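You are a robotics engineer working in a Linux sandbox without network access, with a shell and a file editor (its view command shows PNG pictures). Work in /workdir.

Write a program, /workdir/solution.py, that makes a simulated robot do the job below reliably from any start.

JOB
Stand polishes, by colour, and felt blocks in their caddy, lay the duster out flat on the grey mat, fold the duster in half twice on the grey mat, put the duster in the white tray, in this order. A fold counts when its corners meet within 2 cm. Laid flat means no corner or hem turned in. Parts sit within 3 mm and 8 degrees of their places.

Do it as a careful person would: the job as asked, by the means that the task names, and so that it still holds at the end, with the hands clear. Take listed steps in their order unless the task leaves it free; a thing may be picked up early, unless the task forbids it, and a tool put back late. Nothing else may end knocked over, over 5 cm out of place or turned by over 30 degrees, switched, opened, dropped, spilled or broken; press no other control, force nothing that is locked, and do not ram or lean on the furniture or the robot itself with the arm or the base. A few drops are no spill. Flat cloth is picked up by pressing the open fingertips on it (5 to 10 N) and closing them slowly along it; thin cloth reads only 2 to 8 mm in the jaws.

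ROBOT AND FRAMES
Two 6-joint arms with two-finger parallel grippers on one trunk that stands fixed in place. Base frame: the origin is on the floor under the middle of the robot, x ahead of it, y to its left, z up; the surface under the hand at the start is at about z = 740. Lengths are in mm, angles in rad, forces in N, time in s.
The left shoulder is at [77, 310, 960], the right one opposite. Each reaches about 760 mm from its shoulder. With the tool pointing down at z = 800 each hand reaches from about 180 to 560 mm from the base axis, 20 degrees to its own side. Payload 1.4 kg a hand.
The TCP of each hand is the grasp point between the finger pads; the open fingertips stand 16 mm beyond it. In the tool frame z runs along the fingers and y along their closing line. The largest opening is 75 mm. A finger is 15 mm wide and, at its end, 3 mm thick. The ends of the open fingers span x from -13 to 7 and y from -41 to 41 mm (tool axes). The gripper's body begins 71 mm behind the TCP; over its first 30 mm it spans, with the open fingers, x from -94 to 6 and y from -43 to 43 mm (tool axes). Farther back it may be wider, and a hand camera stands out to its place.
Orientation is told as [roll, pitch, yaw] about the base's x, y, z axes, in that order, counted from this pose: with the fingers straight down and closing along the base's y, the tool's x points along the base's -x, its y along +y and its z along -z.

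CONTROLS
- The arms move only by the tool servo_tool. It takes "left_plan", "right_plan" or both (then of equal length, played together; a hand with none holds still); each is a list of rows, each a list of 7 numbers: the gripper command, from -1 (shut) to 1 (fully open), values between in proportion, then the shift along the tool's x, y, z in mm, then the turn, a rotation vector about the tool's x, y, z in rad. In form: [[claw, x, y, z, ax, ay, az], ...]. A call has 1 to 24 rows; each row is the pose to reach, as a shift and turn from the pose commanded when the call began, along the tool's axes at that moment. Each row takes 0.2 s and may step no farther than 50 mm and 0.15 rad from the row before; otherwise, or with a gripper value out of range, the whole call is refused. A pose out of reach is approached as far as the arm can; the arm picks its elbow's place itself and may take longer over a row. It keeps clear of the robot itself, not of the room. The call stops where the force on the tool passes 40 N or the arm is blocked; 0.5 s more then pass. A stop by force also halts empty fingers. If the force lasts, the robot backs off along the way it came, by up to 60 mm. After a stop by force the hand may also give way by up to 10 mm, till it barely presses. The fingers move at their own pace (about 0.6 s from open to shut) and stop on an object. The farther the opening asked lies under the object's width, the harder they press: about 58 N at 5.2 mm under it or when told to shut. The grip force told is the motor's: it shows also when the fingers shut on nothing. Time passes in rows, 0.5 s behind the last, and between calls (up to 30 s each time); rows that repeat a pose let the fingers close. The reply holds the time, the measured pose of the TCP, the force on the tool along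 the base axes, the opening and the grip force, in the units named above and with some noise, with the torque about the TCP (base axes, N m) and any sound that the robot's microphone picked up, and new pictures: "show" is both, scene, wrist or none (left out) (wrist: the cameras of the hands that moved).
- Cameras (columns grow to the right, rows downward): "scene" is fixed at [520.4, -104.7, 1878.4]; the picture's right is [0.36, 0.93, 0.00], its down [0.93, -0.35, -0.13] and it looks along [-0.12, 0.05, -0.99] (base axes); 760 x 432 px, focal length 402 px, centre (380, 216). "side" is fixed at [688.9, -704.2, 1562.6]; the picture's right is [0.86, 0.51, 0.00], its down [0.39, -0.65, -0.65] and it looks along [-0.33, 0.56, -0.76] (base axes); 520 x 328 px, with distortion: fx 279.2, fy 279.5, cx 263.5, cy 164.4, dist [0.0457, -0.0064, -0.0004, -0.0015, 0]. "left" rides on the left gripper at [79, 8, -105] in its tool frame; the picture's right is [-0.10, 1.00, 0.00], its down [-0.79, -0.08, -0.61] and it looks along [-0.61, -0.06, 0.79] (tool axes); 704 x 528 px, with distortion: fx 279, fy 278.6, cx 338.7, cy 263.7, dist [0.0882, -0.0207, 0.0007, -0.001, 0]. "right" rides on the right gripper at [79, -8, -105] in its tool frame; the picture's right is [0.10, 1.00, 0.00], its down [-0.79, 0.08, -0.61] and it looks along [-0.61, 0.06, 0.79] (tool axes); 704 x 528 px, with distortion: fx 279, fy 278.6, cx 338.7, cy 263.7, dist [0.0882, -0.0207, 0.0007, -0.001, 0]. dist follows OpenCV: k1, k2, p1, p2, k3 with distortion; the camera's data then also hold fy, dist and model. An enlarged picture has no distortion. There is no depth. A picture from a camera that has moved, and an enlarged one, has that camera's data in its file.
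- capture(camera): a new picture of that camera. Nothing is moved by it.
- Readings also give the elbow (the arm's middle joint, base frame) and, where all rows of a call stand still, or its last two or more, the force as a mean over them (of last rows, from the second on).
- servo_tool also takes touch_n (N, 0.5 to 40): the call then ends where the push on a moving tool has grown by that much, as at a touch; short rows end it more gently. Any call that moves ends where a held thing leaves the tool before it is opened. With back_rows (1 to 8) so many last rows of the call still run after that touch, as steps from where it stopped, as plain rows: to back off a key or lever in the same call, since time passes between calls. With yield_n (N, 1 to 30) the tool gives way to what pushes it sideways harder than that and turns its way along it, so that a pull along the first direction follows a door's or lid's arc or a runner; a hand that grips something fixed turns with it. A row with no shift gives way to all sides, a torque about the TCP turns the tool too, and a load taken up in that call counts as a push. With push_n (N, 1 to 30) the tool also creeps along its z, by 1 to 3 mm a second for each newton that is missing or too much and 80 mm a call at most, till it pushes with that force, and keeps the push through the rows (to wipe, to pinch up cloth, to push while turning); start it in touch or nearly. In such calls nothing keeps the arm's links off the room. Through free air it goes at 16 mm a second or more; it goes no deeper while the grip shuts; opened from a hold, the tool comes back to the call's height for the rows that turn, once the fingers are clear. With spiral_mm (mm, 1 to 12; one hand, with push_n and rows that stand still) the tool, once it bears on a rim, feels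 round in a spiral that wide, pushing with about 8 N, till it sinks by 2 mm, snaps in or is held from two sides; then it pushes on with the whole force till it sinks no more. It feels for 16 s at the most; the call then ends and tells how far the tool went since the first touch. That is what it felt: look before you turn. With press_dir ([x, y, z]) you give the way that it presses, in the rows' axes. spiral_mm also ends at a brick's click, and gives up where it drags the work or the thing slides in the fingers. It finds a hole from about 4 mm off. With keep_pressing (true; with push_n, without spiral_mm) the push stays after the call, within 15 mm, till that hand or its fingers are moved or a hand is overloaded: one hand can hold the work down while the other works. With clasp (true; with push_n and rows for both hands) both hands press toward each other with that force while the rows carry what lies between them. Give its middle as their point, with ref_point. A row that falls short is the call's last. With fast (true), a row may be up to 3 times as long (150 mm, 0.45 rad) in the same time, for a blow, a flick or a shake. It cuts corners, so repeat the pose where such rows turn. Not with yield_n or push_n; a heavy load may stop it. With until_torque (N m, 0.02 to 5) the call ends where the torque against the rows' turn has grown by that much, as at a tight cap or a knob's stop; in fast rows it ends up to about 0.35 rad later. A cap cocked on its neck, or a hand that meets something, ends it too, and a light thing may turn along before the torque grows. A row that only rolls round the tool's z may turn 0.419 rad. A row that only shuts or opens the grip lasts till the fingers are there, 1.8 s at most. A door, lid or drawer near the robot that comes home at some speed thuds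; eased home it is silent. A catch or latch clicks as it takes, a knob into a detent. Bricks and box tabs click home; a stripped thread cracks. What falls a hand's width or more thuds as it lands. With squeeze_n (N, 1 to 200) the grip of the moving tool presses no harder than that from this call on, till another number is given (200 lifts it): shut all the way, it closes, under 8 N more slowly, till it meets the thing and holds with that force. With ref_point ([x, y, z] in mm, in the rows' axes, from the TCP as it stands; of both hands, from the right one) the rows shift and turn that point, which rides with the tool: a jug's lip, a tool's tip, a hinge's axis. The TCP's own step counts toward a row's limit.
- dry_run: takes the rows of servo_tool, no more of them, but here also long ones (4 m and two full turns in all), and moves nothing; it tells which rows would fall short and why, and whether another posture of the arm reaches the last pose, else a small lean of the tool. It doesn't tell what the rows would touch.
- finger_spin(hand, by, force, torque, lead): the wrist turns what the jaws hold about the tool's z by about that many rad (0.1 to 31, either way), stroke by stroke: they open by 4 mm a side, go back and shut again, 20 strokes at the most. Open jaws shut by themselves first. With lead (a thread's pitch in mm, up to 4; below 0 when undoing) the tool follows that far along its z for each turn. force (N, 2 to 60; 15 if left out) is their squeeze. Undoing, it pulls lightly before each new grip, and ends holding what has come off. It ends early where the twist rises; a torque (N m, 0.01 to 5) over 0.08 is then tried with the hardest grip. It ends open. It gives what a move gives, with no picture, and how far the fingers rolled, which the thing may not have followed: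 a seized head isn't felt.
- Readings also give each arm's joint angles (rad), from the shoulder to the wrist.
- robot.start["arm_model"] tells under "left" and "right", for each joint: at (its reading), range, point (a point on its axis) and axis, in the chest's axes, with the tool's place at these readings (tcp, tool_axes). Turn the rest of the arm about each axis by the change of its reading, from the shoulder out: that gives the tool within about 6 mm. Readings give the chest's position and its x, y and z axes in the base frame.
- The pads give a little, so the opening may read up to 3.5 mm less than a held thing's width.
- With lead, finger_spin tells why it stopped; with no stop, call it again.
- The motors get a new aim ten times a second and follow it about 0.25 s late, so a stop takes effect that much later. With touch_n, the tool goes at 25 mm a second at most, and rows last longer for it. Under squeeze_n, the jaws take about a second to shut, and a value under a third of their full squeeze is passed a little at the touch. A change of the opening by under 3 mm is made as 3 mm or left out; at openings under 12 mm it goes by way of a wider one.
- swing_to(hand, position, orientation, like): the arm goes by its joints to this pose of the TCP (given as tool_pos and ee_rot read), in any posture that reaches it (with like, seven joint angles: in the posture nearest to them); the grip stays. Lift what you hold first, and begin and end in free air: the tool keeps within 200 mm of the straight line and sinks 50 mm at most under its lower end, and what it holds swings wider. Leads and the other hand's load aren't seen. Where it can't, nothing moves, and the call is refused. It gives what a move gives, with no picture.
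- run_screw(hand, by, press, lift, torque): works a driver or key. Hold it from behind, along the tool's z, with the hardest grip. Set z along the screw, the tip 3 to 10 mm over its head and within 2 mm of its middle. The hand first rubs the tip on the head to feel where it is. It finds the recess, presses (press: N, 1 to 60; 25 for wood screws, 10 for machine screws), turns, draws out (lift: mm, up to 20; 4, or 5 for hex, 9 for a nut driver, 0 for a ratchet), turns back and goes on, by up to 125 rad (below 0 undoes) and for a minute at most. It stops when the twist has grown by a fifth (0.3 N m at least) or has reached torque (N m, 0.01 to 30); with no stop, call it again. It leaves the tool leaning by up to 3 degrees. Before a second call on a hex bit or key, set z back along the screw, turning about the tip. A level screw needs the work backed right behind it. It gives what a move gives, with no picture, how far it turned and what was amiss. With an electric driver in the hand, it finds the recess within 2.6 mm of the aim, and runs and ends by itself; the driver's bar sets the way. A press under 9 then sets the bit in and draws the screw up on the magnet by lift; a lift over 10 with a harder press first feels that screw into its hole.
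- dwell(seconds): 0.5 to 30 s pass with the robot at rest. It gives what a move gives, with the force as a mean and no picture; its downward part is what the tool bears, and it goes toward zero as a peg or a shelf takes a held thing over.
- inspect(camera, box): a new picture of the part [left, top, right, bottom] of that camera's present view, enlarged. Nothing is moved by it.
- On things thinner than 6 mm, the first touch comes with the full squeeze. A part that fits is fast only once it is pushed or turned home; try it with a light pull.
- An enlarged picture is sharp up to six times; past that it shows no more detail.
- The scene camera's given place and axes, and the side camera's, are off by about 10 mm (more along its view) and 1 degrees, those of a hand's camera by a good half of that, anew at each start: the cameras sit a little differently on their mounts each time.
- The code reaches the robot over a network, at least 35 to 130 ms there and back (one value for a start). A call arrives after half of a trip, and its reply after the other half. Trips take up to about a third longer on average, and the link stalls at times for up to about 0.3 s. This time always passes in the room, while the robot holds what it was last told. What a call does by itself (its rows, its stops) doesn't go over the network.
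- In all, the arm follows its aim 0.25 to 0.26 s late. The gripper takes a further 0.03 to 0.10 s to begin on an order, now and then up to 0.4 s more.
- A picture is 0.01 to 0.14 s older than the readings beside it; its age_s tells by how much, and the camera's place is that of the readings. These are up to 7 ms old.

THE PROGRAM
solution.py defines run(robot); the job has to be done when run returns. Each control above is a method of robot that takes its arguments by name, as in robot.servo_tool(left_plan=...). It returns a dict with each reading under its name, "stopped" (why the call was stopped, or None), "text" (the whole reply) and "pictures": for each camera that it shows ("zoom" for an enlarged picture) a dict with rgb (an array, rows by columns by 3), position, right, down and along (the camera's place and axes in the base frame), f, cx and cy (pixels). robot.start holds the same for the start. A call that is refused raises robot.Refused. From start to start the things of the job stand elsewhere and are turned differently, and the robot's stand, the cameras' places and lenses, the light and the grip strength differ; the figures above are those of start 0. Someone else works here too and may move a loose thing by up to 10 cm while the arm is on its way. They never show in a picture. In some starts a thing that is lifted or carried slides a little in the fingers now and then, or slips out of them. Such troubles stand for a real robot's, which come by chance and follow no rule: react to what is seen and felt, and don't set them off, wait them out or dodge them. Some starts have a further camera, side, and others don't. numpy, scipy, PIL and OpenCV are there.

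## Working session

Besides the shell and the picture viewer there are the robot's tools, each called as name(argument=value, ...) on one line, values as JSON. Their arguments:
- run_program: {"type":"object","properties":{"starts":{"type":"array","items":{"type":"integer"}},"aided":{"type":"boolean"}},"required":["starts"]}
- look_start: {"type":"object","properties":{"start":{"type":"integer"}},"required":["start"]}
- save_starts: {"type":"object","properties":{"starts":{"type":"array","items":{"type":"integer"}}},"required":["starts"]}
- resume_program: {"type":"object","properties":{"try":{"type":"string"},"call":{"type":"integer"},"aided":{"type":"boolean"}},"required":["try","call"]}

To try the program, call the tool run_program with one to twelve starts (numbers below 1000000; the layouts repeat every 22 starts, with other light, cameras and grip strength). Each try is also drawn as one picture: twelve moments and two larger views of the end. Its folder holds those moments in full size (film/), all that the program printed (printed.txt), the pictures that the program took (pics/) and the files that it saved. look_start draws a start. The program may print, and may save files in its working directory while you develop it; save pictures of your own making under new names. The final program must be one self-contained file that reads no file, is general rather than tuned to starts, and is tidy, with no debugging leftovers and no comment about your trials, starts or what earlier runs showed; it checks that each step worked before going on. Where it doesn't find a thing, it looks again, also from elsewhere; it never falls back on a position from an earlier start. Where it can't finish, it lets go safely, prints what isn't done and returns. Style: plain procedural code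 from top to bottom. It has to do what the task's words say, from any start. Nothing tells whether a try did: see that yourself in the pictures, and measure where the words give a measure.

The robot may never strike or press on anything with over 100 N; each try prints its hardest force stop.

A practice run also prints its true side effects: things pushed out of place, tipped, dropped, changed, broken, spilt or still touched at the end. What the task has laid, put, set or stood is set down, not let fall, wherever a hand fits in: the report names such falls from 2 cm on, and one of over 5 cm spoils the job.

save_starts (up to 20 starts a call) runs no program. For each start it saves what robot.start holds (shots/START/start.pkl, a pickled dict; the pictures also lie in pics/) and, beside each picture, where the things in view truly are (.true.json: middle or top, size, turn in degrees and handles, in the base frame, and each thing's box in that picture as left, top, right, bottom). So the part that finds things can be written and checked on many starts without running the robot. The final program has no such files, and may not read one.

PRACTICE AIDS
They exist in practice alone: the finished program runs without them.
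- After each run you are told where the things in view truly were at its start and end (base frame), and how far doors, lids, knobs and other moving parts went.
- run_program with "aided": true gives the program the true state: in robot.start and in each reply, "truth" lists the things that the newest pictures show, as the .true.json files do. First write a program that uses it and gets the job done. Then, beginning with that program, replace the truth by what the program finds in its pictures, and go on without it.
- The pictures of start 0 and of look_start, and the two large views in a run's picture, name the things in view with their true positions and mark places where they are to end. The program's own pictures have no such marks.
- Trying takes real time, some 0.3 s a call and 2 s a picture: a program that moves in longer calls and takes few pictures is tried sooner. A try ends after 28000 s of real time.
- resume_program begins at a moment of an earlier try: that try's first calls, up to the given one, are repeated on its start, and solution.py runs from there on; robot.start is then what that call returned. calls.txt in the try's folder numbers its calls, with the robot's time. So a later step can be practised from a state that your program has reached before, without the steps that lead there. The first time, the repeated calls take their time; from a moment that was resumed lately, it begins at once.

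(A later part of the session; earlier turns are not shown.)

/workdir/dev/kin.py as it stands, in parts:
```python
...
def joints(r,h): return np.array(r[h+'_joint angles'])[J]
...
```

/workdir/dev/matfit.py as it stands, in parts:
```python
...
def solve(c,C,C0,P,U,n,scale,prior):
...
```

View /workdir/out/a.png

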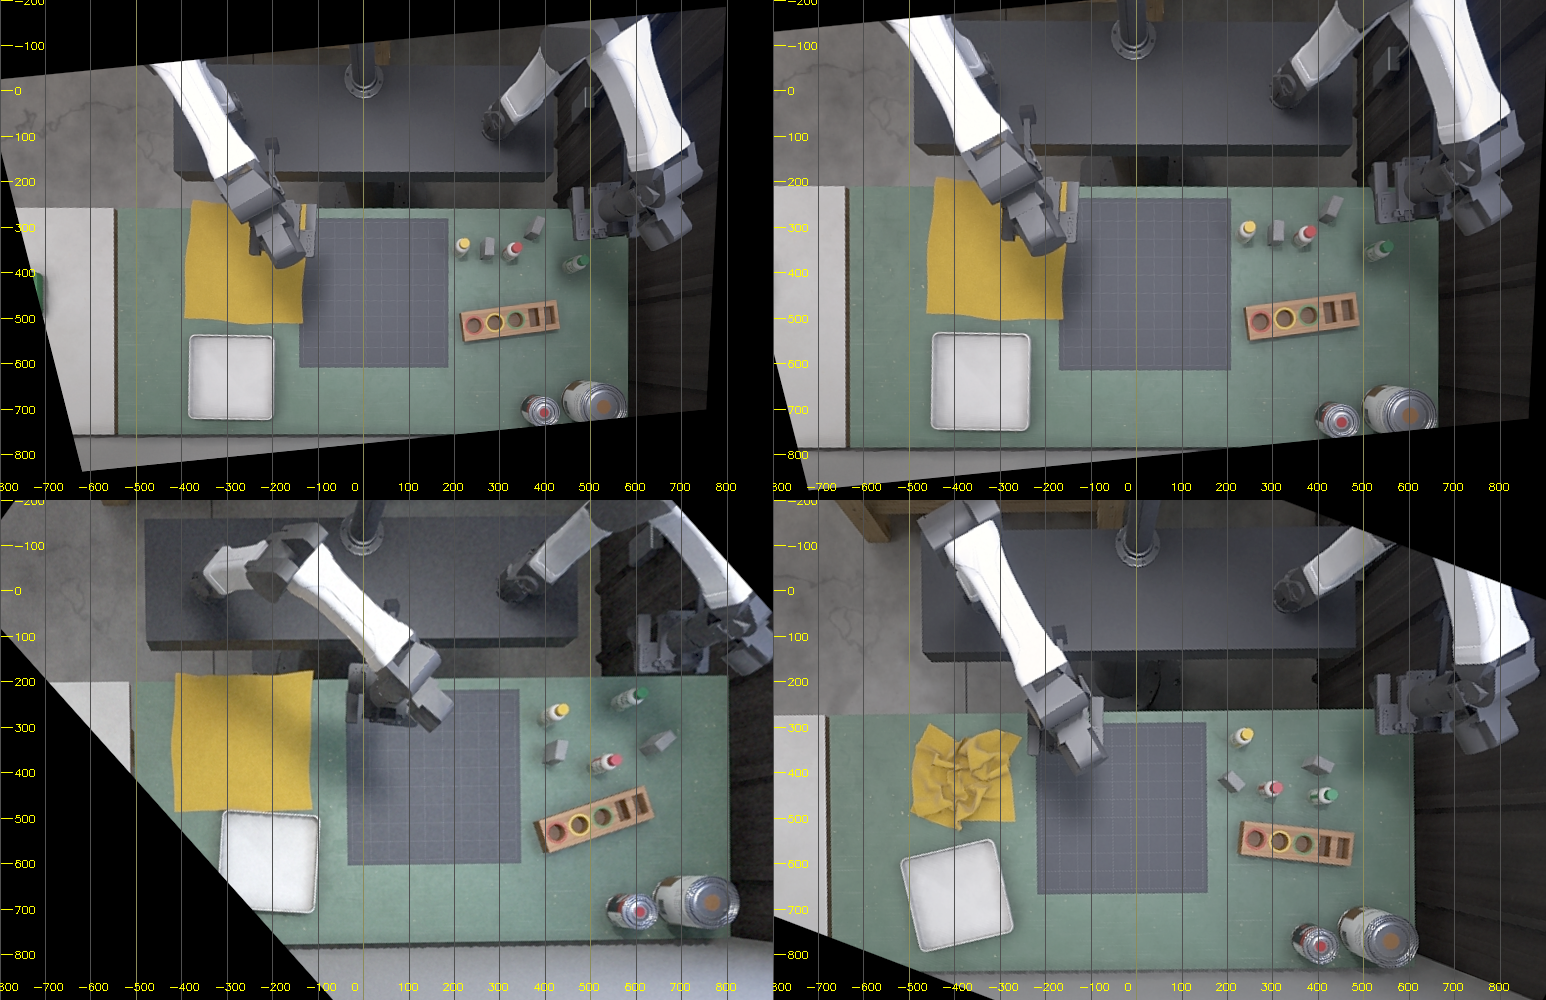

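```bash
cd /workdir/dev; mkdir -p src; cat > src/00_head.py <<'E'
"""Stand the polishes and felt blocks in their caddy, lay the duster out on the
mat, fold it twice and put it in the tray.

All places are kept in a frame tied to the grey mat. The scene camera and both
arms are first calibrated against the mat's edges and grid; every later step is
aimed from fresh pictures and checked in pictures afterwards.
"""
import itertools

import cv2
import numpy as np
from scipy.ndimage import gaussian_filter, map_coordinates
from scipy.optimize import least_squares
from scipy.spatial.transform import Rotation

HANDS = ("left", "right")
SIDE = {"left": 1, "right": -1}
BENCH_Z = 740.0
MAT_Z = 742.0
MAT_HALF = 190.0
GRID_PITCH = 40.0
FULL_OPENING = 75.0
TIP_REACH = 16.0
UP = np.array([0.0, 0.0, 1.0])

STATE = {}
ARMS = {}


class Unfinished(Exception):
    """A step of the job could not be done."""


E
cat > src/10_geometry.py <<'E'
# ---------------------------------------------------------------- geometry

def unit(v):
    return np.asarray(v, float) / np.linalg.norm(v)


def rot(vector):
    return cv2.Rodrigues(np.asarray(vector, float))[0]


def rot_vector(matrix):
    return Rotation.from_matrix(matrix).as_rotvec()


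def pose(matrix=np.eye(3), place=(0, 0, 0)):
    out = np.eye(4)
    out[:3, :3], out[:3, 3] = matrix, place
    return out


def inverse(frame):
    return pose(frame[:3, :3].T, -frame[:3, :3].T @ frame[:3, 3])


def apply(frame, points):
    return np.asarray(points, float) @ frame[:3, :3].T + frame[:3, 3]


def shifted(frame, shift):
    return pose(frame[:3, :3], frame[:3, 3] + shift)


def nudged(frame, step):
    """The frame shifted by step[:3] and turned about its origin by step[3:]."""
    return pose(rot(step[3:]) @ frame[:3, :3], frame[:3, 3] + step[:3])


def gap(start, end):
    """The step that nudges one frame into another."""
    return np.r_[end[:3, 3] - start[:3, 3], rot_vector(end[:3, :3] @ start[:3, :3].T)]


def blend(start, end, share):
    return nudged(start, gap(start, end) * share)


def wrapped(angle, period=2 * np.pi):
    return (angle + period / 2) % period - period / 2


def heading(v):
    return np.arctan2(v[1], v[0])


def direction(angle):
    return np.array([np.cos(angle), np.sin(angle)])


def at(xy, z):
    return np.array([xy[0], xy[1], z], float)


def flat_pose(xy, z, yaw):
    return pose(rot(UP * yaw), at(xy, z))


def tool_pose(place, yaw=0.0, tilt=0.0, roll=0.0):
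    """Fingers down, closing across the heading yaw, their tips swung ahead by tilt."""
    turn = rot(UP * yaw) @ rot([0, -tilt, 0]) @ rot([roll, 0, 0])
    return pose(turn @ np.diag([-1.0, 1.0, -1.0]), place)


def yaw_of(tool):
    return heading(tool[:3, 1]) - np.pi / 2


def squared_up(matrix):
    u, _, v = np.linalg.svd(matrix)
    return u @ v


E
cat > src/20_arm.py <<'E'
# ---------------------------------------------------------------- arm model

JOINTS = [0, 1, 3, 4, 5, 6]
# Expected size of each error of an arm: joint zeros, sag under the arm's own
# weight, place and lean of its foot, and place and turn of the tool on it.
ERROR_SCALE = np.r_[[0.04] * 6, 0.001, 0.004, 0.006, [20.0] * 3, [0.012] * 3, [3.0] * 3, [0.012] * 3]


def set_up_arm(hand):
    start = STATE["reply"]
    model = start["arm_model"][hand]
    chest = pose(squared_up(np.array(start["chest axes"]).T), start["chest position"])
    arm = ARMS[hand] = {
        "zero": np.array(model["at"])[JOINTS],
        "range": np.array(model["range"])[JOINTS],
        "points": apply(chest, np.array(model["point"])[JOINTS]),
        "axes": np.array([chest[:3, :3] @ unit(model["axis"][j]) for j in JOINTS]),
        "tool": chest @ pose(squared_up(np.array(model["tool_axes"]).T), model["tcp"]),
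        "errors": np.zeros(len(ERROR_SCALE)),
        "sightings": [],
        "opening": FULL_OPENING,
    }
    arm["command"] = read_pose(hand)
    arm["told_mount"] = inverse(arm["command"]) @ camera_pose(start["pictures"][hand])
    arm["mount"] = arm["told_mount"]


def chain(hand, q):
    """Tool pose, joint points and joint axes of the ideal arm."""
    arm = ARMS[hand]
    turn, shift = np.eye(3), np.zeros(3)
    points, axes = np.empty((6, 3)), np.empty((6, 3))
    for j, angle in enumerate(q - arm["zero"]):
        points[j], axes[j] = turn @ arm["points"][j] + shift, turn @ arm["axes"][j]
        turn = turn @ rot(arm["axes"][j] * angle)
        shift = points[j] - turn @ arm["points"][j]
    return pose(turn, shift) @ arm["tool"], points, axes


def weight_torques(hand, q):
    """Rough torques (N m) of the arm's own weight on its three pitch joints."""
    tool, points, axes = chain(hand, q)
    middles = np.array([points[1:3].mean(0), points[2:4].mean(0), apply(tool, [-45, 0, -135])])
    moments = [np.cross(middles[j - 1:] - points[j], -UP * 0.00981) @ axes[j] for j in (1, 2, 3)]
    return np.array([m @ np.array([1.4, 1.0, 1.5])[j:] for j, m in enumerate(moments)])


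def true_pose(hand, q, errors=None, torques=None):
    """Where the tool really is when the joints read q."""
    e = ARMS[hand]["errors"] if errors is None else errors
    torques = weight_torques(hand, q) if torques is None else torques
    tool = chain(hand, q + e[:6] + np.r_[0, e[6:9] * torques, 0, 0])[0]
    foot = pose(place=ARMS[hand]["points"][0])
    return nudged(foot, e[9:15]) @ inverse(foot) @ tool @ pose(rot(e[18:21]), e[15:18])


def ideal_joints(hand, goal, q):
    """Joint angles of the ideal arm for a pose, and whether they reach it."""
    low, high = ARMS[hand]["range"].T
    last = np.inf
    for _ in range(30):
        tool, points, axes = chain(hand, q)
        miss = gap(tool, goal) * [1, 1, 1, 200, 200, 200]
        size = np.linalg.norm(miss)
        if size < 0.05 or abs(last - size) < 0.002 * size:
            break
        last = size
        jacobian = np.vstack([np.cross(axes, tool[:3, 3] - points).T, 200 * axes.T])
        step = np.linalg.solve(jacobian.T @ jacobian + 16 * np.eye(6), jacobian.T @ miss)
        q = np.clip(q + step * min(1, 0.5 / np.abs(step).max()), low, high)
    return q, size < 0.3


def first_guess(hand, goal):
    arm = ARMS[hand]
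    bearing = heading(apply(goal, [-45, 0, -160]) - arm["points"][0])
    home = heading(arm["points"][3] - arm["points"][0])
    swivel = arm["zero"][0] + (bearing - home) * arm["axes"][0, 2]
    twist = np.clip(wrapped(yaw_of(goal) - bearing) * arm["axes"][5, 2], -1.9, 1.9)
    return np.array([swivel, 0.7, 1.6, 0.7, np.pi / 2, twist])


def joints_for(hand, goal, q=None):
    """Joint readings that truly put the tool at goal, and whether it is in reach."""
    q, reached = ideal_joints(hand, goal, first_guess(hand, goal) if q is None else q)
    for _ in range(3):
        aim = chain(hand, q)[0] @ inverse(true_pose(hand, q)) @ goal
        q, reached = ideal_joints(hand, aim, q)
    return q, reached


def joint_margin(hand, q):
    """Distance (rad) to the nearest joint stop or to the stretched elbow."""
    low, high = ARMS[hand]["range"].T
    return min((q - low).min(), (high - q).min(), q[2] - 0.42)


def read_joints(hand):
    reply = STATE["reply"]
    q = np.array(reply[hand + "_joint angles"])[JOINTS]
    tool = chain(hand, q)[0]
    place = 0.3 * tool[:3, 3] + 0.7 * np.array(reply[hand + "_tool_pos"])
    return ideal_joints(hand, pose(tool[:3, :3], place), q)[0]


def read_pose(hand):
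    return chain(hand, read_joints(hand))[0]


def where(hand):
    return true_pose(hand, read_joints(hand))


def width(hand):
    return STATE["reply"][hand + "_gripper_width"]


E
cat > src/30_motion.py <<'E'
# ---------------------------------------------------------------- motion

def play(aims, openings=None, **options):
    """Send rows of reading-frame poses, 24 to a call; tell why they stopped, if so."""
    count = len(next(iter(aims.values())))
    for first in range(0, count, 24):
        plans = {}
        for hand, frames in aims.items():
            arm = ARMS[hand]
            jaws = openings[hand] if openings else [arm["opening"]] * count
            steps = [inverse(arm["command"]) @ frame for frame in frames[first:first + 24]]
            plans[hand + "_plan"] = [
                [float(np.clip(2 * jaw / FULL_OPENING - 1, -1, 1)), *step[:3, 3].tolist(),
                 *rot_vector(step[:3, :3]).tolist()] for jaw, step in zip(jaws[first:], steps)]
        reply = STATE["reply"] = STATE["robot"].servo_tool(**plans, **options)
        last = min(first + 24, count) - 1
        cut_short = bool(reply["stopped"]) or "out of reach" in reply["text"]
        for hand, frames in aims.items():
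            ARMS[hand]["command"] = read_pose(hand) if cut_short or "push_n" in options else frames[last]
            if openings:
                ARMS[hand]["opening"] = openings[hand][last]
        if reply["stopped"]:
            return reply["stopped"]
    return None


def rows_between(start, end, speed):
    step = gap(start, end)
    return max(np.linalg.norm(step[:3]) / speed, np.linalg.norm(step[3:]) / (0.045 + speed * 0.002))


def follow(paths, speed=30.0, **options):
    """Run through reading-frame poses at about speed mm a row, easing in and out."""
    paths = {hand: [ARMS[hand]["command"], *frames] for hand, frames in paths.items()}
    legs = np.max([[rows_between(a, b, speed) for a, b in zip(frames, frames[1:])]
                   for frames in paths.values()], axis=0) + 1e-6
    marks = np.r_[0, np.cumsum(legs)]
    rows = int(np.ceil(marks[-1] + 1.4))
    pace = np.minimum(1, np.minimum(np.arange(rows) + 1, rows - np.arange(rows)) / 2.5)
    places = np.interp(np.cumsum(pace) / pace.sum() * marks[-1], marks, np.arange(len(marks)))
    spots = [(min(int(p), len(legs) - 1), p - min(int(p), len(legs) - 1)) for p in places]
    return play({hand: [blend(frames[i], frames[i + 1], share) for i, share in spots]
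                 for hand, frames in paths.items()}, **options)


def reading_for(hand, goal):
    """The pose to command so that the tool truly comes to goal."""
    q = joints_for(hand, goal)[0]
    return chain(hand, q)[0] @ inverse(true_pose(hand, q)) @ goal


def move(paths, speed=30.0, **options):
    """Move one hand or both in straight lines through true poses."""
    return follow({hand: [reading_for(hand, goal) for goal in goals]
                   for hand, goals in paths.items()}, speed, **options)


def travel(goals, speed=40.0):
    """Move through free air by the joints, never lower than the lower end."""
    paths = {}
    for hand, goal in goals.items():
        start, end = read_joints(hand), joints_for(hand, goal)[0]
        frames = [chain(hand, start + (end - start) * share)[0] for share in np.linspace(0, 1, 9)]
        floor = min(frames[0][2, 3], frames[-1][2, 3])
        paths[hand] = [shifted(frame, UP * max(0, floor - frame[2, 3])) for frame in frames[1:]]
    return follow(paths, speed)


def settle(aims, within=0.8, tries=5):
    """Work against the joints' friction until the readings meet the aims."""
    for _ in range(tries):
        misses = {hand: gap(read_pose(hand), aim) for hand, aim in aims.items()}
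        misses = {hand: miss for hand, miss in misses.items()
                  if np.linalg.norm(miss * [1, 1, 0.6, 60, 60, 60]) > within}
        if not misses or play({hand: [nudged(ARMS[hand]["command"], np.clip(miss, -SMALL_STEP, SMALL_STEP))]
                               for hand, miss in misses.items()}):
            return


def set_jaws(openings, rows=1, **options):
    """Bring the fingers to these openings over so many rows, the tools at rest."""
    ramps = {hand: [*np.linspace(ARMS[hand]["opening"], opening, rows + 1)[1:], opening]
             for hand, opening in openings.items()}
    return play({hand: [ARMS[hand]["command"]] * (rows + 1) for hand in openings}, ramps, **options)


def park(*hands):
    """Draw hands back over the robot's plate, out of the scene camera's way."""
    rises = {hand: where(hand) for hand in hands if where(hand)[2, 3] < 925}
    if rises:
        travel({hand: raised(hand, tool, 935) for hand, tool in rises.items()})
    travel({hand: tool_pose([235, SIDE[hand] * 445, 985], SIDE[hand] * 0.3) for hand in hands})


def raised(hand, tool, height):
    """The pose straight above, drawn toward the shoulder as far as reach demands."""
    inward = at(unit(ARMS[hand]["points"][0, :2] - tool[:2, 3]), 0)
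    for back in range(0, 200, 15):
        goal = shifted(tool, UP * (height - tool[2, 3]) + inward * back)
        q, reached = joints_for(hand, goal)
        if reached and joint_margin(hand, q) > 0.02:
            break
    return goal


E
sed -i 's/^UP = np.array(\[0.0, 0.0, 1.0\])/UP = np.array([0.0, 0.0, 1.0])\nSMALL_STEP = np.array([12.0, 12.0, 12.0, 0.05, 0.05, 0.05])/' src/00_head.py
cat > src/40_camera.py <<'E'
# ---------------------------------------------------------------- pictures

def camera_pose(picture):
    axes = np.array([picture["right"], picture["down"], picture["along"]]).T
    return pose(squared_up(axes), picture["position"])


def project(view, points, camera=None):
    """Pixels of points in a view."""
    camera = view["pose"] if camera is None else camera
    local = (np.asarray(points, float) - camera[:3, 3]) @ camera[:3, :3]
    depth = np.maximum(local[..., 2], 1e-3)
    x, y = local[..., 0] / depth, local[..., 1] / depth
    if view.get("dist") is not None:
        k1, k2, p1, p2, k3 = view["dist"]
        r = np.minimum(x * x + y * y, 3.0)
        gain = 1 + r * (k1 + r * (k2 + r * k3))
        x, y = (x * gain + 2 * p1 * x * y + p2 * (r + 2 * x * x),
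                y * gain + p1 * (r + 2 * y * y) + 2 * p2 * x * y)
    pixels = np.stack([view["cx"] + view["f"] * x, view["cy"] + view.get("fy", view["f"]) * y], -1)
    return np.clip(pixels, -1e4, 1e4)


def inside(view, pixels, margin=3):
    rows, columns = view["rgb"].shape[:2]
    return ((pixels >= margin) & (pixels < [columns - 1 - margin, rows - 1 - margin])).all(-1)


def sample(image, pixels):
    return map_coordinates(image, [pixels[..., 1], pixels[..., 0]], order=1, mode="nearest")


def log_colours(view, blur=0.7):
    return np.log(gaussian_filter(view["rgb"].astype(np.float32), (blur, blur, 0)) + 4)


def greenness(logs):
    return logs[..., 1] - 0.3 * logs[..., 0] - 0.7 * logs[..., 2]


def plan_grid(low, high, z, step):
    """Points of a level rectangle; rows run along x, columns along y."""
    x, y = np.meshgrid(np.arange(low[0], high[0], step), np.arange(low[1], high[1], step), indexing="ij")
    return np.stack([x, y, np.full_like(x, z, dtype=float)], -1)


def from_above(view, image, points):
    """A view's image redrawn on a grid of points, and where the view holds them."""
    pixels = project(view, points).astype(np.float32)
    plan = cv2.remap(image, pixels[..., 0], pixels[..., 1], cv2.INTER_LINEAR, borderMode=cv2.BORDER_REPLICATE)
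    return plan, inside(view, pixels, 1)


def scene_view(low=None, high=None, top=MAT_Z):
    """A picture from the scene camera, enlarged to a rectangle of the bench if one is given."""
    if low is None:
        picture = STATE["robot"].capture(camera="scene")["pictures"]["scene"]
    else:
        whole = STATE["scene"]
        pixels = project(whole, list(itertools.product((low[0], high[0]), (low[1], high[1]), (BENCH_Z, top))))
        size = np.array(whole["rgb"].shape[1::-1])
        first = np.clip(np.floor(pixels.min(0)), 0, size - 24)
        last = np.clip(np.ceil(pixels.max(0)), first + 24, size)
        picture = STATE["robot"].inspect(camera="scene", box=[int(v) for v in (*first, *last)])["pictures"]["zoom"]
    return dict(picture, pose=STATE["scene"]["pose"])


def hand_view(hand):
    """A picture from a hand's camera, with the camera's calibrated pose."""
    picture = STATE["robot"].capture(camera=hand)["pictures"][hand]
    q = read_joints(hand)
    return dict(picture, pose=true_pose(hand, q) @ ARMS[hand]["mount"], joints=q, hand=hand)


def clear_of_gripper(view, pixels):
    """Which pixels of a view lie in the picture and off the hand's own outline."""
    free = inside(view, pixels, 5)
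    if "hand" in view:
        half = width(view["hand"]) / 2
        mask = np.zeros(view["rgb"].shape[:2], np.uint8)
        fingers = [[(x, s * (half + y), z) for x, y, z in FINGER_HULL] for s in (1, -1)]
        for hull in [*fingers, PALM_HULL]:
            outline = project(view, hull, ARMS[view["hand"]]["mount"])
            cv2.fillConvexPoly(mask, cv2.convexHull(np.round(outline).astype(np.int32)), 1)
        mask[int(project(view, PALM_HULL, ARMS[view["hand"]]["mount"])[:, 1].max()):] = 1
        free[free] = mask[pixels[free][:, 1].astype(int), pixels[free][:, 0].astype(int)] == 0
    return free


def find_edges(view, image, points, along, toward, reach, ridge=False):
    """Seek, across each piece of a projected line, the strongest rise (or ridge).

    A rise counts in the direction toward. Returns the points that could be
    sought, the pixels found, the normals in the picture and the strengths.
    """
    pixels = project(view, points)
    keep = clear_of_gripper(view, pixels)
    points, pixels = points[keep], pixels[keep]
    tangent = project(view, points + along[keep]) - pixels
    tangent /= np.linalg.norm(tangent, axis=1, keepdims=True) + 1e-9
    normal = np.c_[-tangent[:, 1], tangent[:, 0]]
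    normal *= np.sign((normal * (project(view, points + toward[keep]) - pixels)).sum(1))[:, None]
    offsets = np.arange(-reach - 2.5, reach + 2.6, 0.5)
    line = pixels[:, None] + offsets[None, :, None] * normal[:, None]
    profile = np.mean([sample(image, line + k * tangent[:, None]) for k in (-2.5, -1.2, 0, 1.2, 2.5)], axis=0)
    if ridge:
        before, after = profile[:, :-10], profile[:, 10:]
        response = profile[:, 5:-5] - 0.5 * np.maximum(before, after) - 0.25 * (before + after)
    else:
        response = profile[:, 8:-2] - profile[:, 2:-8]
    best = response[:, 1:-1].argmax(1) + 1
    a, b, c = (response[np.arange(len(best)), best + k] for k in (-1, 0, 1))
    offset = offsets[5:-5][best] + 0.25 * np.clip((a - c) / np.minimum(a - 2 * b + c, -1e-9), -1, 1)
    return points, pixels + offset[:, None] * normal, normal, b


def robust_fit(residuals, start, prior, scale):
    """Gauss-Newton fit of a step vector; prior is its expected size about zero."""
    step = np.array(start, float)
    for _ in range(4):
        miss = residuals(step)
        nudges = np.diag(prior * 1e-3)
        jacobian = np.stack([(residuals(step + n) - miss) / n.sum() for n in nudges], 1)
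        weights = 1 / (scale * (1 + (miss / scale) ** 2)) ** 2
        hessian = jacobian.T @ (jacobian * weights[:, None]) + np.diag(prior ** -2.0)
        step -= np.linalg.solve(hessian, jacobian.T @ (weights * miss) + step / prior ** 2)
    return step, residuals(step), hessian


def fit_camera(view, seek, stages, prior):
    """Refit a view's pose to lines of known place; gives the misses and the fit's firmness."""
    start, step = view["pose"], np.zeros(6)
    for reach, scale in stages:
        points, found, normals = seek(reach)
        step, miss, hessian = robust_fit(
            lambda s: ((project(view, points, nudged(start, s)) - found) * normals).sum(1), step, prior, scale)
        view["pose"] = nudged(start, step)
    return miss, hessian


def strong(findings):
    """Join results of find_edges, each with its least strength."""
    kept = [[part[found[3] > least] for part in found[:3]] for found, least in findings]
    return [np.concatenate(parts) for parts in zip(*kept)]


E
cat >> src/00_head.py <<'E'
# Outlines of the hand in its tool frame, with a margin; a finger's y counts from its pad.
FINGER_HULL = [(x, y, z) for z, xs, ys in ((19, (-8, 8), (-3, 6)), (-72, (-42, 12), (-3, 32))) for x in xs for y in ys]
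PALM_HULL = list(itertools.product((-60, 10), (-62, 62), (-66, -100)))


E
cat > src/50_calibration.py <<'E'
# ---------------------------------------------------------------- calibration

# Where the very ends of the open fingers show, in the tool frame.
TIP_MARK = np.array([0.0, 38.5, 16.0])


def mat_lines():
    """Points, directions and normals along the mat's edges and along its grid lines."""
    edges, grid = [], []
    for turn in (rot(UP * k * np.pi / 2) for k in range(4)):
        edges += [[turn @ [MAT_HALF, a, 0], turn[:, 1], turn[:, 0]] for a in np.arange(-176, 177, 8)]
        grid += [[turn @ [g, a + part, 0], turn[:, 1], turn[:, 0]] for g in np.arange(20, 141, GRID_PITCH)
                 for a in np.arange(-180, 180, GRID_PITCH) for part in (10, 20, 30)]
    mat = STATE["mat"]
    return [(apply(mat, lines[:, 0]), lines[:, 1] @ mat[:3, :3].T, lines[:, 2] @ mat[:3, :3].T)
            for lines in (np.array(edges), np.array(grid))]


def search_mat(view, low, high, yaws):
    """The best place and turn of the mat's square in a view, and how well it matches."""
    step, half = 4.0, MAT_HALF + 28
    points = plan_grid(np.array(low) - half, np.array(high) + half, MAT_Z, step)
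    plan, seen = from_above(view, greenness(log_colours(view)), points)
    seen &= clear_of_gripper(view, project(view, points))
    low_green, high_green = np.percentile(plan[seen], [15, 70])
    plan = (np.clip((plan - low_green) / max(high_green - low_green, 0.1), 0, 1) - 0.5) * seen
    offsets = plan_grid((-half, -half), (half + 1, half + 1), 0, step)
    best = (-np.inf,)
    for yaw in yaws:
        depth = np.abs(offsets @ rot(UP * yaw))[..., :2].max(-1) - MAT_HALF
        pattern = np.sign(depth) * (np.abs(depth) < 20) - 0.1 * (depth < -20)
        match = cv2.matchTemplate(plan.astype(np.float32), pattern.astype(np.float32), cv2.TM_CCORR)
        row, column = np.unravel_index(match.argmax(), match.shape)
        score = 2 * match.max() / np.abs(pattern).sum()
        if score > best[0]:
            best = (score, flat_pose(points[row, column, :2] + half, MAT_Z, yaw))
    return best


def fit_to_mat(view, reach, prior):
    """Refit a view's pose to the mat; gives the fit's firmness, or None if it is poor."""
    logs = log_colours(view)
    green, light = greenness(logs), logs.mean(-1)
    edges, grid = mat_lines()

    def seek(within):
        findings = [(find_edges(view, green, *edges, within), 0.06)]
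        if within < 8:
            findings.append((find_edges(view, light, *grid, within, ridge=True), 0.025))
        return strong(findings)

    stages = [(r, r / 2.5) for r in (24, 14, 9, 6, 4, 2.5, 2) if r <= reach]
    miss, hessian = fit_camera(view, seek, stages, np.array(prior))
    good = np.abs(miss) < 1
    return hessian if good.sum() > 110 and good.mean() > 0.7 else None


def calibrate_scene_camera():
    """Find the mat, which fixes the frame, and fit the scene camera's pose to it."""
    for _ in range(3):
        picture = STATE["robot"].capture(camera="scene")["pictures"]["scene"]
        STATE["scene"] = dict(picture, pose=camera_pose(picture))
        score, STATE["mat"] = search_mat(STATE["scene"], (280, -350), (680, 450), np.radians(np.arange(-44, 45, 2)))
        middle = STATE["mat"][:2, 3]
        view = scene_view(middle - 205, middle + 205)
        if score > 0.3 and fit_to_mat(view, 14, [10, 10, 15, 0.02, 0.02, 0.02]) is not None:
            STATE["scene"]["pose"] = view["pose"]
            return
        travel({hand: tool_pose([150, SIDE[hand] * 480, 1000], SIDE[hand] * 0.9) for hand in HANDS})
    raise Unfinished("the grey mat was not found")


def finger_tips(views):
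    """Pixels of the two open fingers' ends, from the mean of views with differing backgrounds."""
    light = np.log(np.mean([view["rgb"].mean(-1) for view in views], axis=0) + 4)
    tips = []
    for side in (1, -1):
        guess = project(views[0], TIP_MARK * [1, side, 1], ARMS[views[0]["hand"]]["told_mount"])
        left, top = np.round(guess).astype(int) - 30
        patch = cv2.resize(light[top:top + 60, left:left + 60], None, fx=4, fy=4, interpolation=cv2.INTER_CUBIC)
        dark = patch < (np.percentile(patch, 3) + np.median(patch[:60])) / 2
        labels = cv2.connectedComponents(dark.astype(np.uint8))[1]
        bottom = labels[-1][labels[-1] > 0]
        if not len(bottom):
            return None
        rows, columns = np.nonzero(labels == np.bincount(bottom).argmax())
        end = rows < rows.min() + 10
        tips.append([left + (columns[end].mean() + 0.5) / 4 - 0.5, top + rows.min() / 4 - 0.5])
    return np.array(tips)


def fit_mount(hand, views):
    """Find where the hand's camera really sits relative to the fingers."""
    arm, tips = ARMS[hand], finger_tips(views)
    if tips is not None:
        marks = [TIP_MARK, TIP_MARK * [1, -1, 1]]
        prior = np.array([4, 4, 4, 0.006, 0.006, 0.006])
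        fit = least_squares(lambda s: np.r_[
            (project(views[0], marks, nudged(arm["told_mount"], s)) - tips).ravel() / 0.5, s / prior], np.zeros(6))
        if fit.cost < 15:
            arm["mount"] = nudged(arm["told_mount"], fit.x)


def fit_arm(hand):
    """Fit the arm's errors to all sightings of its camera's true pose."""
    arm = ARMS[hand]

    def residuals(scaled):
        misses = [s["weight"] @ gap(s["pose"], true_pose(hand, s["joints"], scaled * ERROR_SCALE, s["torques"])
                                    @ arm["mount"]) for s in arm["sightings"]]
        return np.r_[np.concatenate([m / (1 + m @ m / 40) ** 0.25 for m in misses]), scaled]

    arm["errors"] = least_squares(residuals, arm["errors"] / ERROR_SCALE, max_nfev=12).x * ERROR_SCALE


def add_sighting(view, hessian):
    """Keep a view's fitted pose as evidence of its arm's errors."""
    spread = np.linalg.inv(hessian) + np.diag(np.array([0.7, 0.7, 0.7, 0.003, 0.003, 0.003]) ** 2)
    ARMS[view["hand"]]["sightings"].append({
        "pose": view["pose"], "joints": view["joints"], "torques": weight_torques(view["hand"], view["joints"]),
        "weight": np.linalg.cholesky(np.linalg.inv(spread)).T})


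def calibrate_arm(hand):
    """Look at the mat from a spread of postures and fit the arm's errors."""
    arm, side, middle = ARMS[hand], SIDE[hand], STATE["mat"][:2, 3]
    views = []
    for ahead, aside, height, turn, tilt in [
            (-80, 60, 945, 0.5, 0.0), (-120, 100, 900, 1.0, 0.0), (-110, -60, 860, 0.9, -0.1),
            (-10, -70, 860, -0.5, 0.3), (90, 0, 880, 0.0, 0.5), (70, 70, 870, 1.0, 0.3),
            (0, 40, 830, -0.9, 0.1), (-90, 40, 840, -0.2, 0.2), (-40, 80, 930, 0.4, 0.3)]:
        place = at(middle + [ahead, side * aside], height)
        yaw = heading(place - arm["points"][0]) + side * turn
        travel({hand: raised(hand, tool_pose(place, yaw, tilt), height)})
        STATE["reply"] = STATE["robot"].dwell(seconds=0.5)
        view = hand_view(hand)
        views.append(view)
        if len(arm["sightings"]) < 2:
            yaws = yaw_of(STATE["mat"]) + np.radians(np.arange(-8, 9, 2))
            view["pose"] = STATE["mat"] @ inverse(search_mat(view, middle - 90, middle + 90, yaws)[1]) @ view["pose"]
            hessian = fit_to_mat(view, 24, [30, 30, 20, 0.08, 0.08, 0.08])
        else:
            hessian = fit_to_mat(view, 14, [8, 8, 8, 0.03, 0.03, 0.03])
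        if hessian is not None:
            add_sighting(view, hessian)
            fit_arm(hand)
    if len(arm["sightings"]) < 4:
        raise Unfinished(f"the {hand} hand's camera could not make out the mat")
    fit_mount(hand, views)
    fit_arm(hand)
    park(hand)


E
cat > build.py <<'E'
import glob
src=''.join(open(f).read() for f in sorted(glob.glob('/workdir/dev/src/*.py')))
open('/workdir/dev/core.py','w').write(src.rstrip()+'\n')
E
cat > devutil.py <<'E'
import pickle,numpy as np,core,cv2,time
np.set_printoptions(linewidth=200,suppress=True,precision=1)
class Spy:
    """Counts calls, keeps the newest truth, and logs."""
    def __init__(s,robot,n=0): s.r=robot;s.n=n;s.start=robot.start;s.Refused=robot.Refused;s.truth={};s.keep(robot.start);s.f=open('dev.txt','a');s.t=robot.start.get('time_s',0)
    def keep(s,r):
        seen=set()
        for t in r.get('truth') or []:
            k=t['name']+('2' if t['name'] in seen else '');seen.add(t['name']);s.truth[k]=t
    def __getattr__(s,name):
        def f(**kw):
            r=getattr(s.r,name)(**kw);s.n+=1;s.keep(r);s.t=r.get('time_s',s.t)
            if r.get('stopped') or 'out of reach' in r['text'] or 'sound' in r['text']:
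                log('call',s.n,name,'stopped:',r.get('stopped'),[l for l in r['text'].split('\n') if 'reach' in l or 'sound' in l])
            return r
        return f
def log(*a):
    s=core.STATE.get('robot')
    with open('dev.txt','a') as f: print('[%s %.0f]'%(getattr(s,'n','-'),getattr(s,'t',0)),*a,file=f)
def begin(robot):
    core.STATE.clear();core.ARMS.clear()
    core.STATE.update(robot=Spy(robot),reply=robot.start)
def save(name):
    S={k:v for k,v in core.STATE.items() if k!='robot'}
    pickle.dump((S,core.ARMS,core.STATE['robot'].n,core.STATE['robot'].truth),open(name+'.pkl','wb'));log('saved',name)
def load(robot,path):
    S,A,n,truth=pickle.load(open(path,'rb'))
    core.STATE.clear();core.ARMS.clear();core.STATE.update(S);core.ARMS.update(A)
    if robot is not None:
        core.STATE['robot']=Spy(robot,n);truth.update(core.STATE['robot'].truth);core.STATE['robot'].truth=truth
def to_w(p):
    """true base frame -> the program's mat frame"""
    m=core.STATE['robot'].truth['grey mat']
    return core.apply(core.STATE['mat'],np.array(p,float)-m['top'])
def tool_text(h):
    r=core.STATE['reply'];T=core.where(h)
    return '%s tip %s w %.1f F %s lag %s'%(h,core.apply(T,[0,0,16]),core.width(h),np.array(r[h+'_force']),core.gap(core.ARMS[h]['command'],core.read_pose(h))[:3])
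E
python3 build.py
cat > ../solution.py <<'E'
import sys; sys.path.insert(0,'/workdir/dev')
import core
from core import *
from devutil import *
def run(robot):
    begin(robot)
    for h in HANDS: set_up_arm(h)
    park(*HANDS)
    calibrate_scene_camera()
    log('mat',STATE['mat'][:3,3],np.degrees(yaw_of(STATE['mat'])),STATE['robot'].truth['grey mat'])
    old=core.finger_tips
    def ft(v):
        t=old(v);log('tips',t,[project(v[0],TIP_MARK*[1,s,1],ARMS[v[0]['hand']]['told_mount']) for s in (1,-1)]);return t
    core.finger_tips=ft
    for h in HANDS:
        calibrate_arm(h);a=ARMS[h]
        log(h,len(a['sightings']),'mount',gap(a['told_mount'],a['mount'])*[1,1,1,57,57,57],'err',a['errors']/ERROR_SCALE)
        log(np.std([gap(s['pose'],true_pose(h,s['joints'])@a['mount'])*[1,1,1,57,57,57] for s in a['sightings']],0))
    save('cal')
    for h in HANDS:
        m=STATE['mat'][:2,3]
        for dx,dy,tilt in [(-100,0,0),(60,50*SIDE[h],.5)]:
            p=at(m+[dx,dy],MAT_Z+16*np.cos(tilt));yaw=heading(p-ARMS[h]['points'][0])
            T=tool_pose(p,yaw,tilt)
            travel({h:shifted(T,UP*120)});move({h:[shifted(T,UP*10)]});log(tool_text(h))
            for k in range(7):
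                play({h:[shifted(ARMS[h]['command'],-UP*4)]});log(tool_text(h))
            move({h:[shifted(T,UP*100)]})
        park(h)
E
```

```text
(no output)
```

run_program(starts=[3,17,0], aided=true)

```text
start 3: the program ran to its end; ended at 154 s after 104 calls; force stops 0; side effects: none; picture: runs/005_start3/film.png
truly, at the start (base frame, mm): polish caddy middle [589.0, 420.0, 757.0], turned 112.0 degrees; coarse polish middle [455.0, 392.0, 786.0], turned -70.0 degrees; medium polish middle [458.0, 278.0, 787.0], turned 126.0 degrees; fine polish middle [385.0, 570.0, 786.0], turned -64.0 degrees; felt block middle [318.0, 472.0, 772.0], turned 108.0 degrees; felt block middle [353.0, 387.0, 772.0], turned -59.0 degrees; duster middle [388.0, -279.0, 740.0], its own corners [[237.0, -125.0, 720.0], [238.0, -426.0, 728.0], [538.0, -427.0, 741.0], [533.0, -125.0, 742.0]], 100% lying open; grey mat top [475.0, 70.0, 742.0], turned -90.0 degrees; white tray top [687.0, -272.0, 744.0], turned -82.0 degrees
truly, at the end (base frame, mm): polish caddy middle [589.0, 420.0, 757.0], turned 112.0 degrees; coarse polish middle [455.0, 392.0, 786.0], turned -70.0 degrees; medium polish middle [458.0, 278.0, 787.0], turned 126.0 degrees; fine polish middle [385.0, 570.0, 786.0], turned -64.0 degrees; felt block middle [318.0, 472.0, 772.0], turned 108.0 degrees; felt block middle [353.0, 387.0, 772.0], turned -59.0 degrees; duster middle [388.0, -279.0, 740.0], its own corners [[237.0, -125.0, 720.0], [238.0, -426.0, 728.0], [538.0, -427.0, 741.0], [533.0, -125.0, 742.0]], 100% lying open; grey mat top [475.0, 70.0, 742.0], turned -90.0 degrees; white tray top [687.0, -272.0, 744.0], turned -82.0 degrees

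start 17: the program ran to its end; ended at 148 s after 104 calls; force stops 0; side effects: none; picture: runs/005_start17/film.png
truly, at the start (base frame, mm): polish caddy middle [547.0, 505.0, 757.0], turned -78.0 degrees; coarse polish middle [371.0, 515.0, 786.0], turned 88.0 degrees; medium polish middle [374.0, 378.0, 786.0], turned -178.0 degrees; fine polish middle [378.0, 587.0, 786.0], turned -29.0 degrees; felt block middle [310.0, 519.0, 772.0], turned -108.0 degrees; felt block middle [445.0, 428.0, 772.0], turned -136.0 degrees; duster middle [393.0, -177.0, 740.0], its own corners [[241.0, -16.0, 735.0], [237.0, -318.0, 727.0], [537.0, -331.0, 741.0], [543.0, -30.0, 742.0]], 100% lying open; grey mat top [475.0, 170.0, 742.0], turned -90.0 degrees; white tray top [660.0, -178.0, 744.0], turned -83.0 degrees
truly, at the end (base frame, mm): polish caddy middle [547.0, 505.0, 757.0], turned -78.0 degrees; coarse polish middle [371.0, 515.0, 786.0], turned 88.0 degrees; medium polish middle [374.0, 378.0, 786.0], turned -178.0 degrees; fine polish middle [378.0, 587.0, 786.0], turned -29.0 degrees; felt block middle [310.0, 519.0, 772.0], turned -108.0 degrees; felt block middle [445.0, 428.0, 772.0], turned -136.0 degrees; duster middle [393.0, -177.0, 740.0], its own corners [[241.0, -16.0, 735.0], [237.0, -318.0, 727.0], [537.0, -331.0, 741.0], [543.0, -30.0, 742.0]], 100% lying open; grey mat top [475.0, 170.0, 742.0], turned -90.0 degrees; white tray top [660.0, -178.0, 744.0], turned -83.0 degrees; small tray middle [480.0, -720.0, 752.0], turned -90.0 degrees

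start 0: the program ran to its end; ended at 157 s after 103 calls; force stops 0; side effects: none; picture: runs/005_start0/film.png
truly, at the start (base frame, mm): polish caddy middle [556.0, 348.0, 757.0], turned 83.0 degrees; coarse polish middle [439.0, 284.0, 786.0], turned -103.0 degrees; medium polish middle [328.0, 224.0, 786.0], turned -22.0 degrees; fine polish middle [454.0, 396.0, 786.0], turned 95.0 degrees; felt block middle [388.0, 392.0, 772.0], turned 153.0 degrees; felt block middle [422.0, 205.0, 772.0], turned 134.0 degrees; duster middle [405.0, -380.0, 750.0], its own corners [[315.0, -250.0, 741.0], [282.0, -456.0, 741.0], [477.0, -502.0, 741.0], [502.0, -267.0, 741.0]], 52% lying open; grey mat top [475.0, -30.0, 742.0], turned -90.0 degrees; white tray top [663.0, -394.0, 744.0], turned -77.0 degrees
truly, at the end (base frame, mm): polish caddy middle [556.0, 348.0, 757.0], turned 83.0 degrees; coarse polish middle [439.0, 284.0, 786.0], turned -103.0 degrees; medium polish middle [328.0, 224.0, 786.0], turned -22.0 degrees; fine polish middle [454.0, 396.0, 786.0], turned 95.0 degrees; felt block middle [388.0, 392.0, 772.0], turned 153.0 degrees; felt block middle [422.0, 205.0, 772.0], turned 134.0 degrees; duster middle [405.0, -380.0, 750.0], its own corners [[315.0, -250.0, 741.0], [282.0, -456.0, 741.0], [477.0, -502.0, 741.0], [502.0, -267.0, 741.0]], 52% lying open; grey mat top [475.0, -30.0, 742.0], turned -90.0 degrees; white tray top [663.0, -394.0, 744.0], turned -77.0 degrees
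```

```bash
cd /workdir; ls runs; cat runs/005_start3/dev.txt; for s in 17 0; do head -9 runs/005_start$s/dev.txt; tail -n +10 runs/005_start$s/dev.txt | awk 'NR%8==0'; done
```

```text
003_start3
004_start11
004_start15
004_start4
005_start0
005_start17
005_start3
[3 3] mat [468.  62. 742.] 0.0 {'name': 'grey mat', 'top': [475.0, 70.0, 742.0], 'size': [380.0, 380.0], 'yaw': -90.0}
[30 43] tips [[430.6 224.2]
 [267.7 237.2]] [array([415.4, 234.9]), array([265.5, 247.4])]
[31 48] left 9 mount [-9.2 -4.7  6.2  0.2 -0.1 -0.2] err [-0.1  0.1  0.4  1.  -0.4  1.7  1.  -0.1  0.7  0.2 -0.2 -0.3  0.2 -2.4  0.   2.8 -0.1 -1.7 -0.1 -0.2 -0.5]
[31 48] [0.5 2.3 0.5 0.1 0.1 0.1]
[58 88] tips [[417.3 230.5]
 [257.6 217.2]] [array([413.7, 247.6]), array([263.4, 235.3])]
[60 95] right 9 mount [-10.6   1.5   1.7  -0.1  -0.1   0.1] err [-0.1  0.3 -0.   0.8 -0.3  0.9  0.6  0.1  1.2  0.  -0.5 -0.1  0.2 -1.7 -0.   2.5  0.1 -1.  -0.4  0.7  0.3]
[60 95] [0.7 1.  0.5 0.1 0.2 0.1]
[60 95] saved cal
[62 100] left tip [369.8  61.2 755.6] w 75.0 F [0.7 0.6 0.4] lag [ 1.7 -0.8  3.8]
[63 101] left tip [369.2  62.  751.2] w 75.0 F [-0.4 -0.5  2. ] lag [ 1.1 -0.   3.4]
[64 102] left tip [369.4  61.6 747.6] w 75.0 F [-0.6  0.6  1.4] lag [ 1.3 -0.5  3.7]
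[65 102] left tip [369.5  61.2 746. ] w 75.0 F [1.7 0.2 3.6] lag [ 1.4 -1.   6.2]
[66 103] left tip [369.6  61.6 745.7] w 75.0 F [0.6 0.4 4.8] lag [ 1.4 -0.5  9.9]
[67 104] left tip [369.2  61.3 745.4] w 75.0 F [ 0.  -0.1  6.7] lag [ 1.1 -0.9 13.5]
[68 105] left tip [369.3  61.3 745.1] w 75.0 F [0.1 0.7 7.5] lag [ 1.2 -0.9 17.2]
[69 106] left tip [369.6  61.4 744.9] w 75.0 F [-0.3  1.2  9.6] lag [ 1.5 -0.7 21.1]
[72 111] left tip [536.5 108.4 756.3] w 75.0 F [-1.5  0.8  0.4] lag [ 1.3 -0.8  4.4]
[73 112] left tip [535.8 108.7 750.7] w 75.0 F [-0.1  0.2  0.4] lag [ 0.7 -0.5  2.7]
[74 113] left tip [536.9 109.1 748.5] w 75.0 F [-0.6  0.   0.9] lag [ 1.7 -0.1  4.5]
[75 114] left tip [537.2 108.4 746. ] w 75.0 F [ 4.9 -1.6  2. ] lag [ 1.9 -0.9  6.1]
[76 114] left tip [536.4 107.7 744.3] w 75.0 F [-5.7  2.8  5. ] lag [ 1.1 -1.6  8.4]
[77 115] left tip [536.7 108.1 744.6] w 75.0 F [-0.5  0.5  5.4] lag [ 1.4 -1.1 12.7]
[78 116] left tip [536.6 108.1 744.1] w 75.0 F [-1.6  0.6  7. ] lag [ 1.3 -1.1 16.1]
[79 117] left tip [536.6 108.3 743.9] w 75.0 F [-3.4  1.8  8.5] lag [ 1.3 -1.  19.9]
[84 129] right tip [370.9  63.8 756.8] w 75.0 F [-3.1 -3.5  1.2] lag [2.8 1.7 5.1]
[85 130] right tip [368.5  60.3 749.9] w 75.0 F [-1.6 -1.4  0. ] lag [ 0.6 -1.6  1.8]
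[86 131] right tip [369.6  61.8 746.7] w 75.0 F [ 4.2  4.8 -0.9] lag [ 1.6 -0.2  2.7]
[87 132] right tip [369.1  61.3 745.7] w 75.0 F [-0.5 -2.1  0. ] lag [ 1.  -0.6  5.7]
[88 132] right tip [369.3  61.3 745.7] w 75.0 F [3.6 3.5 3.6] lag [ 1.3 -0.6  9.7]
[89 133] right tip [369.3  61.1 745.7] w 75.0 F [3.5 2.7 4.1] lag [ 1.2 -0.8 13.7]
[90 134] right tip [369.2  61.1 745. ] w 75.0 F [0.  0.5 5. ] lag [ 1.2 -0.8 17. ]
[91 135] right tip [369.2  61.2 745.1] w 75.0 F [2.2 2.4 6.2] lag [ 1.2 -0.7 21.1]
[92 136] call 92 servo_tool stopped: None ["right hand out of reach, approached as far as the arm can: row 4 (row 4: the arm can't take that pose from this posture; short by 27.0 mm and 0.0 rad)"]
[94 140] right tip [536.   19.9 763.1] w 75.0 F [ 6.8  4.5 -0.4] lag [ 1.5  3.4 11.2]
[95 141] right tip [536.1  20.2 759.3] w 75.0 F [ 0.  -0.6 -0.2] lag [ 1.6  3.8 11.5]
[96 142] right tip [536.5  20.6 755.6] w 75.0 F [-0.6  0.3  0.7] lag [ 2.   4.2 11.7]
[97 143] right tip [535.3  20.6 750.2] w 75.0 F [1.1 2.1 0.2] lag [ 0.8  4.3 10.3]
[98 144] right tip [536.2  20.4 747.2] w 75.0 F [-0.2  0.2  0.7] lag [ 1.7  4.1 11.4]
[99 144] right tip [536.2  20.7 744.7] w 75.0 F [-1.1 -0.4  1. ] lag [ 1.6  4.4 12.8]
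[100 145] right tip [536.3  20.6 744.5] w 75.0 F [-1.3 -0.6  3.5] lag [ 1.8  4.3 16.7]
[101 146] right tip [536.5  20.5 744.4] w 75.0 F [-1.8 -1.6  3.9] lag [ 1.9  4.2 20.5]
[3 3] mat [456. 178. 742.] 0.0 {'name': 'grey mat', 'top': [475.0, 170.0, 742.0], 'size': [380.0, 380.0], 'yaw': -90.0}
[30 40] tips [[411.8 234.8]
 [260.7 247. ]] [array([415.9, 235.6]), array([266.6, 248.1])]
[31 44] left 7 mount [-1.6  2.3  1.2  0.  -0.  -0.1] err [-0.1  0.3 -0.5 -1.3 -0.3 -1.5  0.7 -0.5  0.7 -2.   0.4 -0.3  0.4 -2.2  0.   2.7  0.1 -0.8  0.1  0.3  0.4]
[31 44] [1.4 0.8 0.9 0.2 0.2 0.1]
[58 86] tips [[414.5 226.8]
 [261.4 213.5]] [array([414.2, 247.7]), array([264.4, 235.5])]
[60 94] right 9 mount [-9.5  1.5 -4.  -0.  -0.2 -0. ] err [-0.  -0.1  0.1  0.9 -0.5 -1.6  0.3  0.4  0.9 -0.4  0.3 -0.2  0.2 -0.6 -0.   2.6 -0.1 -1.7 -0.6 -0.4 -0.5]
[60 94] [0.8 0.6 0.3 0.1 0.1 0.1]
[68 102] left tip [358.  178.4 743.2] w 74.9 F [-0.8  0.6  7.8] lag [ 1.9  0.3 15.2]
[78 113] left tip [524.9 225.8 743. ] w 74.9 F [-3.   2.2  6.9] lag [ 1.1 -1.  15. ]
[89 130] right tip [321.3 112.1 807.1] w 75.0 F [1.2 0.7 1. ] lag [-0.6 -0.1  0.7]
[97 138] right tip [491.  101.8 795.1] w 75.0 F [ 4.3  3.8 -0.1] lag [ -5.   -4.9 -11.4]
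[3 3] mat [476. -34. 742.] 0.0 {'name': 'grey mat', 'top': [475.0, -30.0, 742.0], 'size': [380.0, 380.0], 'yaw': -90.0}
[30 44] tips [[430.4 225.2]
 [269.5 237.8]] [array([414.5, 236. ]), array([265.2, 248.2])]
[31 50] left 9 mount [-8.6 -5.3  5.1  0.2 -0.1 -0.2] err [ 0.4 -0.   0.3  0.1  1.3  0.6  0.8  0.4  1.1  0.3 -0.3 -0.1  0.1 -2.1 -0.1  2.5 -0.  -1.  -0.   0.2 -0.2]
[31 50] [0.8 0.8 0.4 0.1 0.1 0.1]
[58 90] tips [[406.4 236.8]
 [246.5 223. ]] [array([412.6, 248. ]), array([262.7, 235.6])]
[59 95] right 9 mount [-8.3  5.8  3.6 -0.1 -0.1 -0.1] err [-0.  -0.   0.3 -0.5 -0.2  0.7  0.8  0.2  1.   0.1 -0.3  0.1  0.2 -1.6 -0.   2.6 -0.  -1.  -0.6 -0.   0.2]
[59 95] [0.6 0.8 0.4 0.1 0.1 0.1]
[67 106] left tip [376.6 -33.2 744.5] w 75.0 F [-5.5  5.7  6. ] lag [ 0.5  0.7 16.5]
[77 118] left tip [542.8  10.9 744. ] w 75.0 F [-6.1  3.7  8.7] lag [ 0.1 -1.2 16. ]
[89 137] right tip [377.7 -34.8 745.3] w 75.0 F [-2.2 -2.1  7. ] lag [ 1.6 -0.8 17.3]
[99 149] right tip [544.  -79.4 745.2] w 75.0 F [-2.8 -1.5  6.4] lag [ 0.9  1.4 17.2]
```

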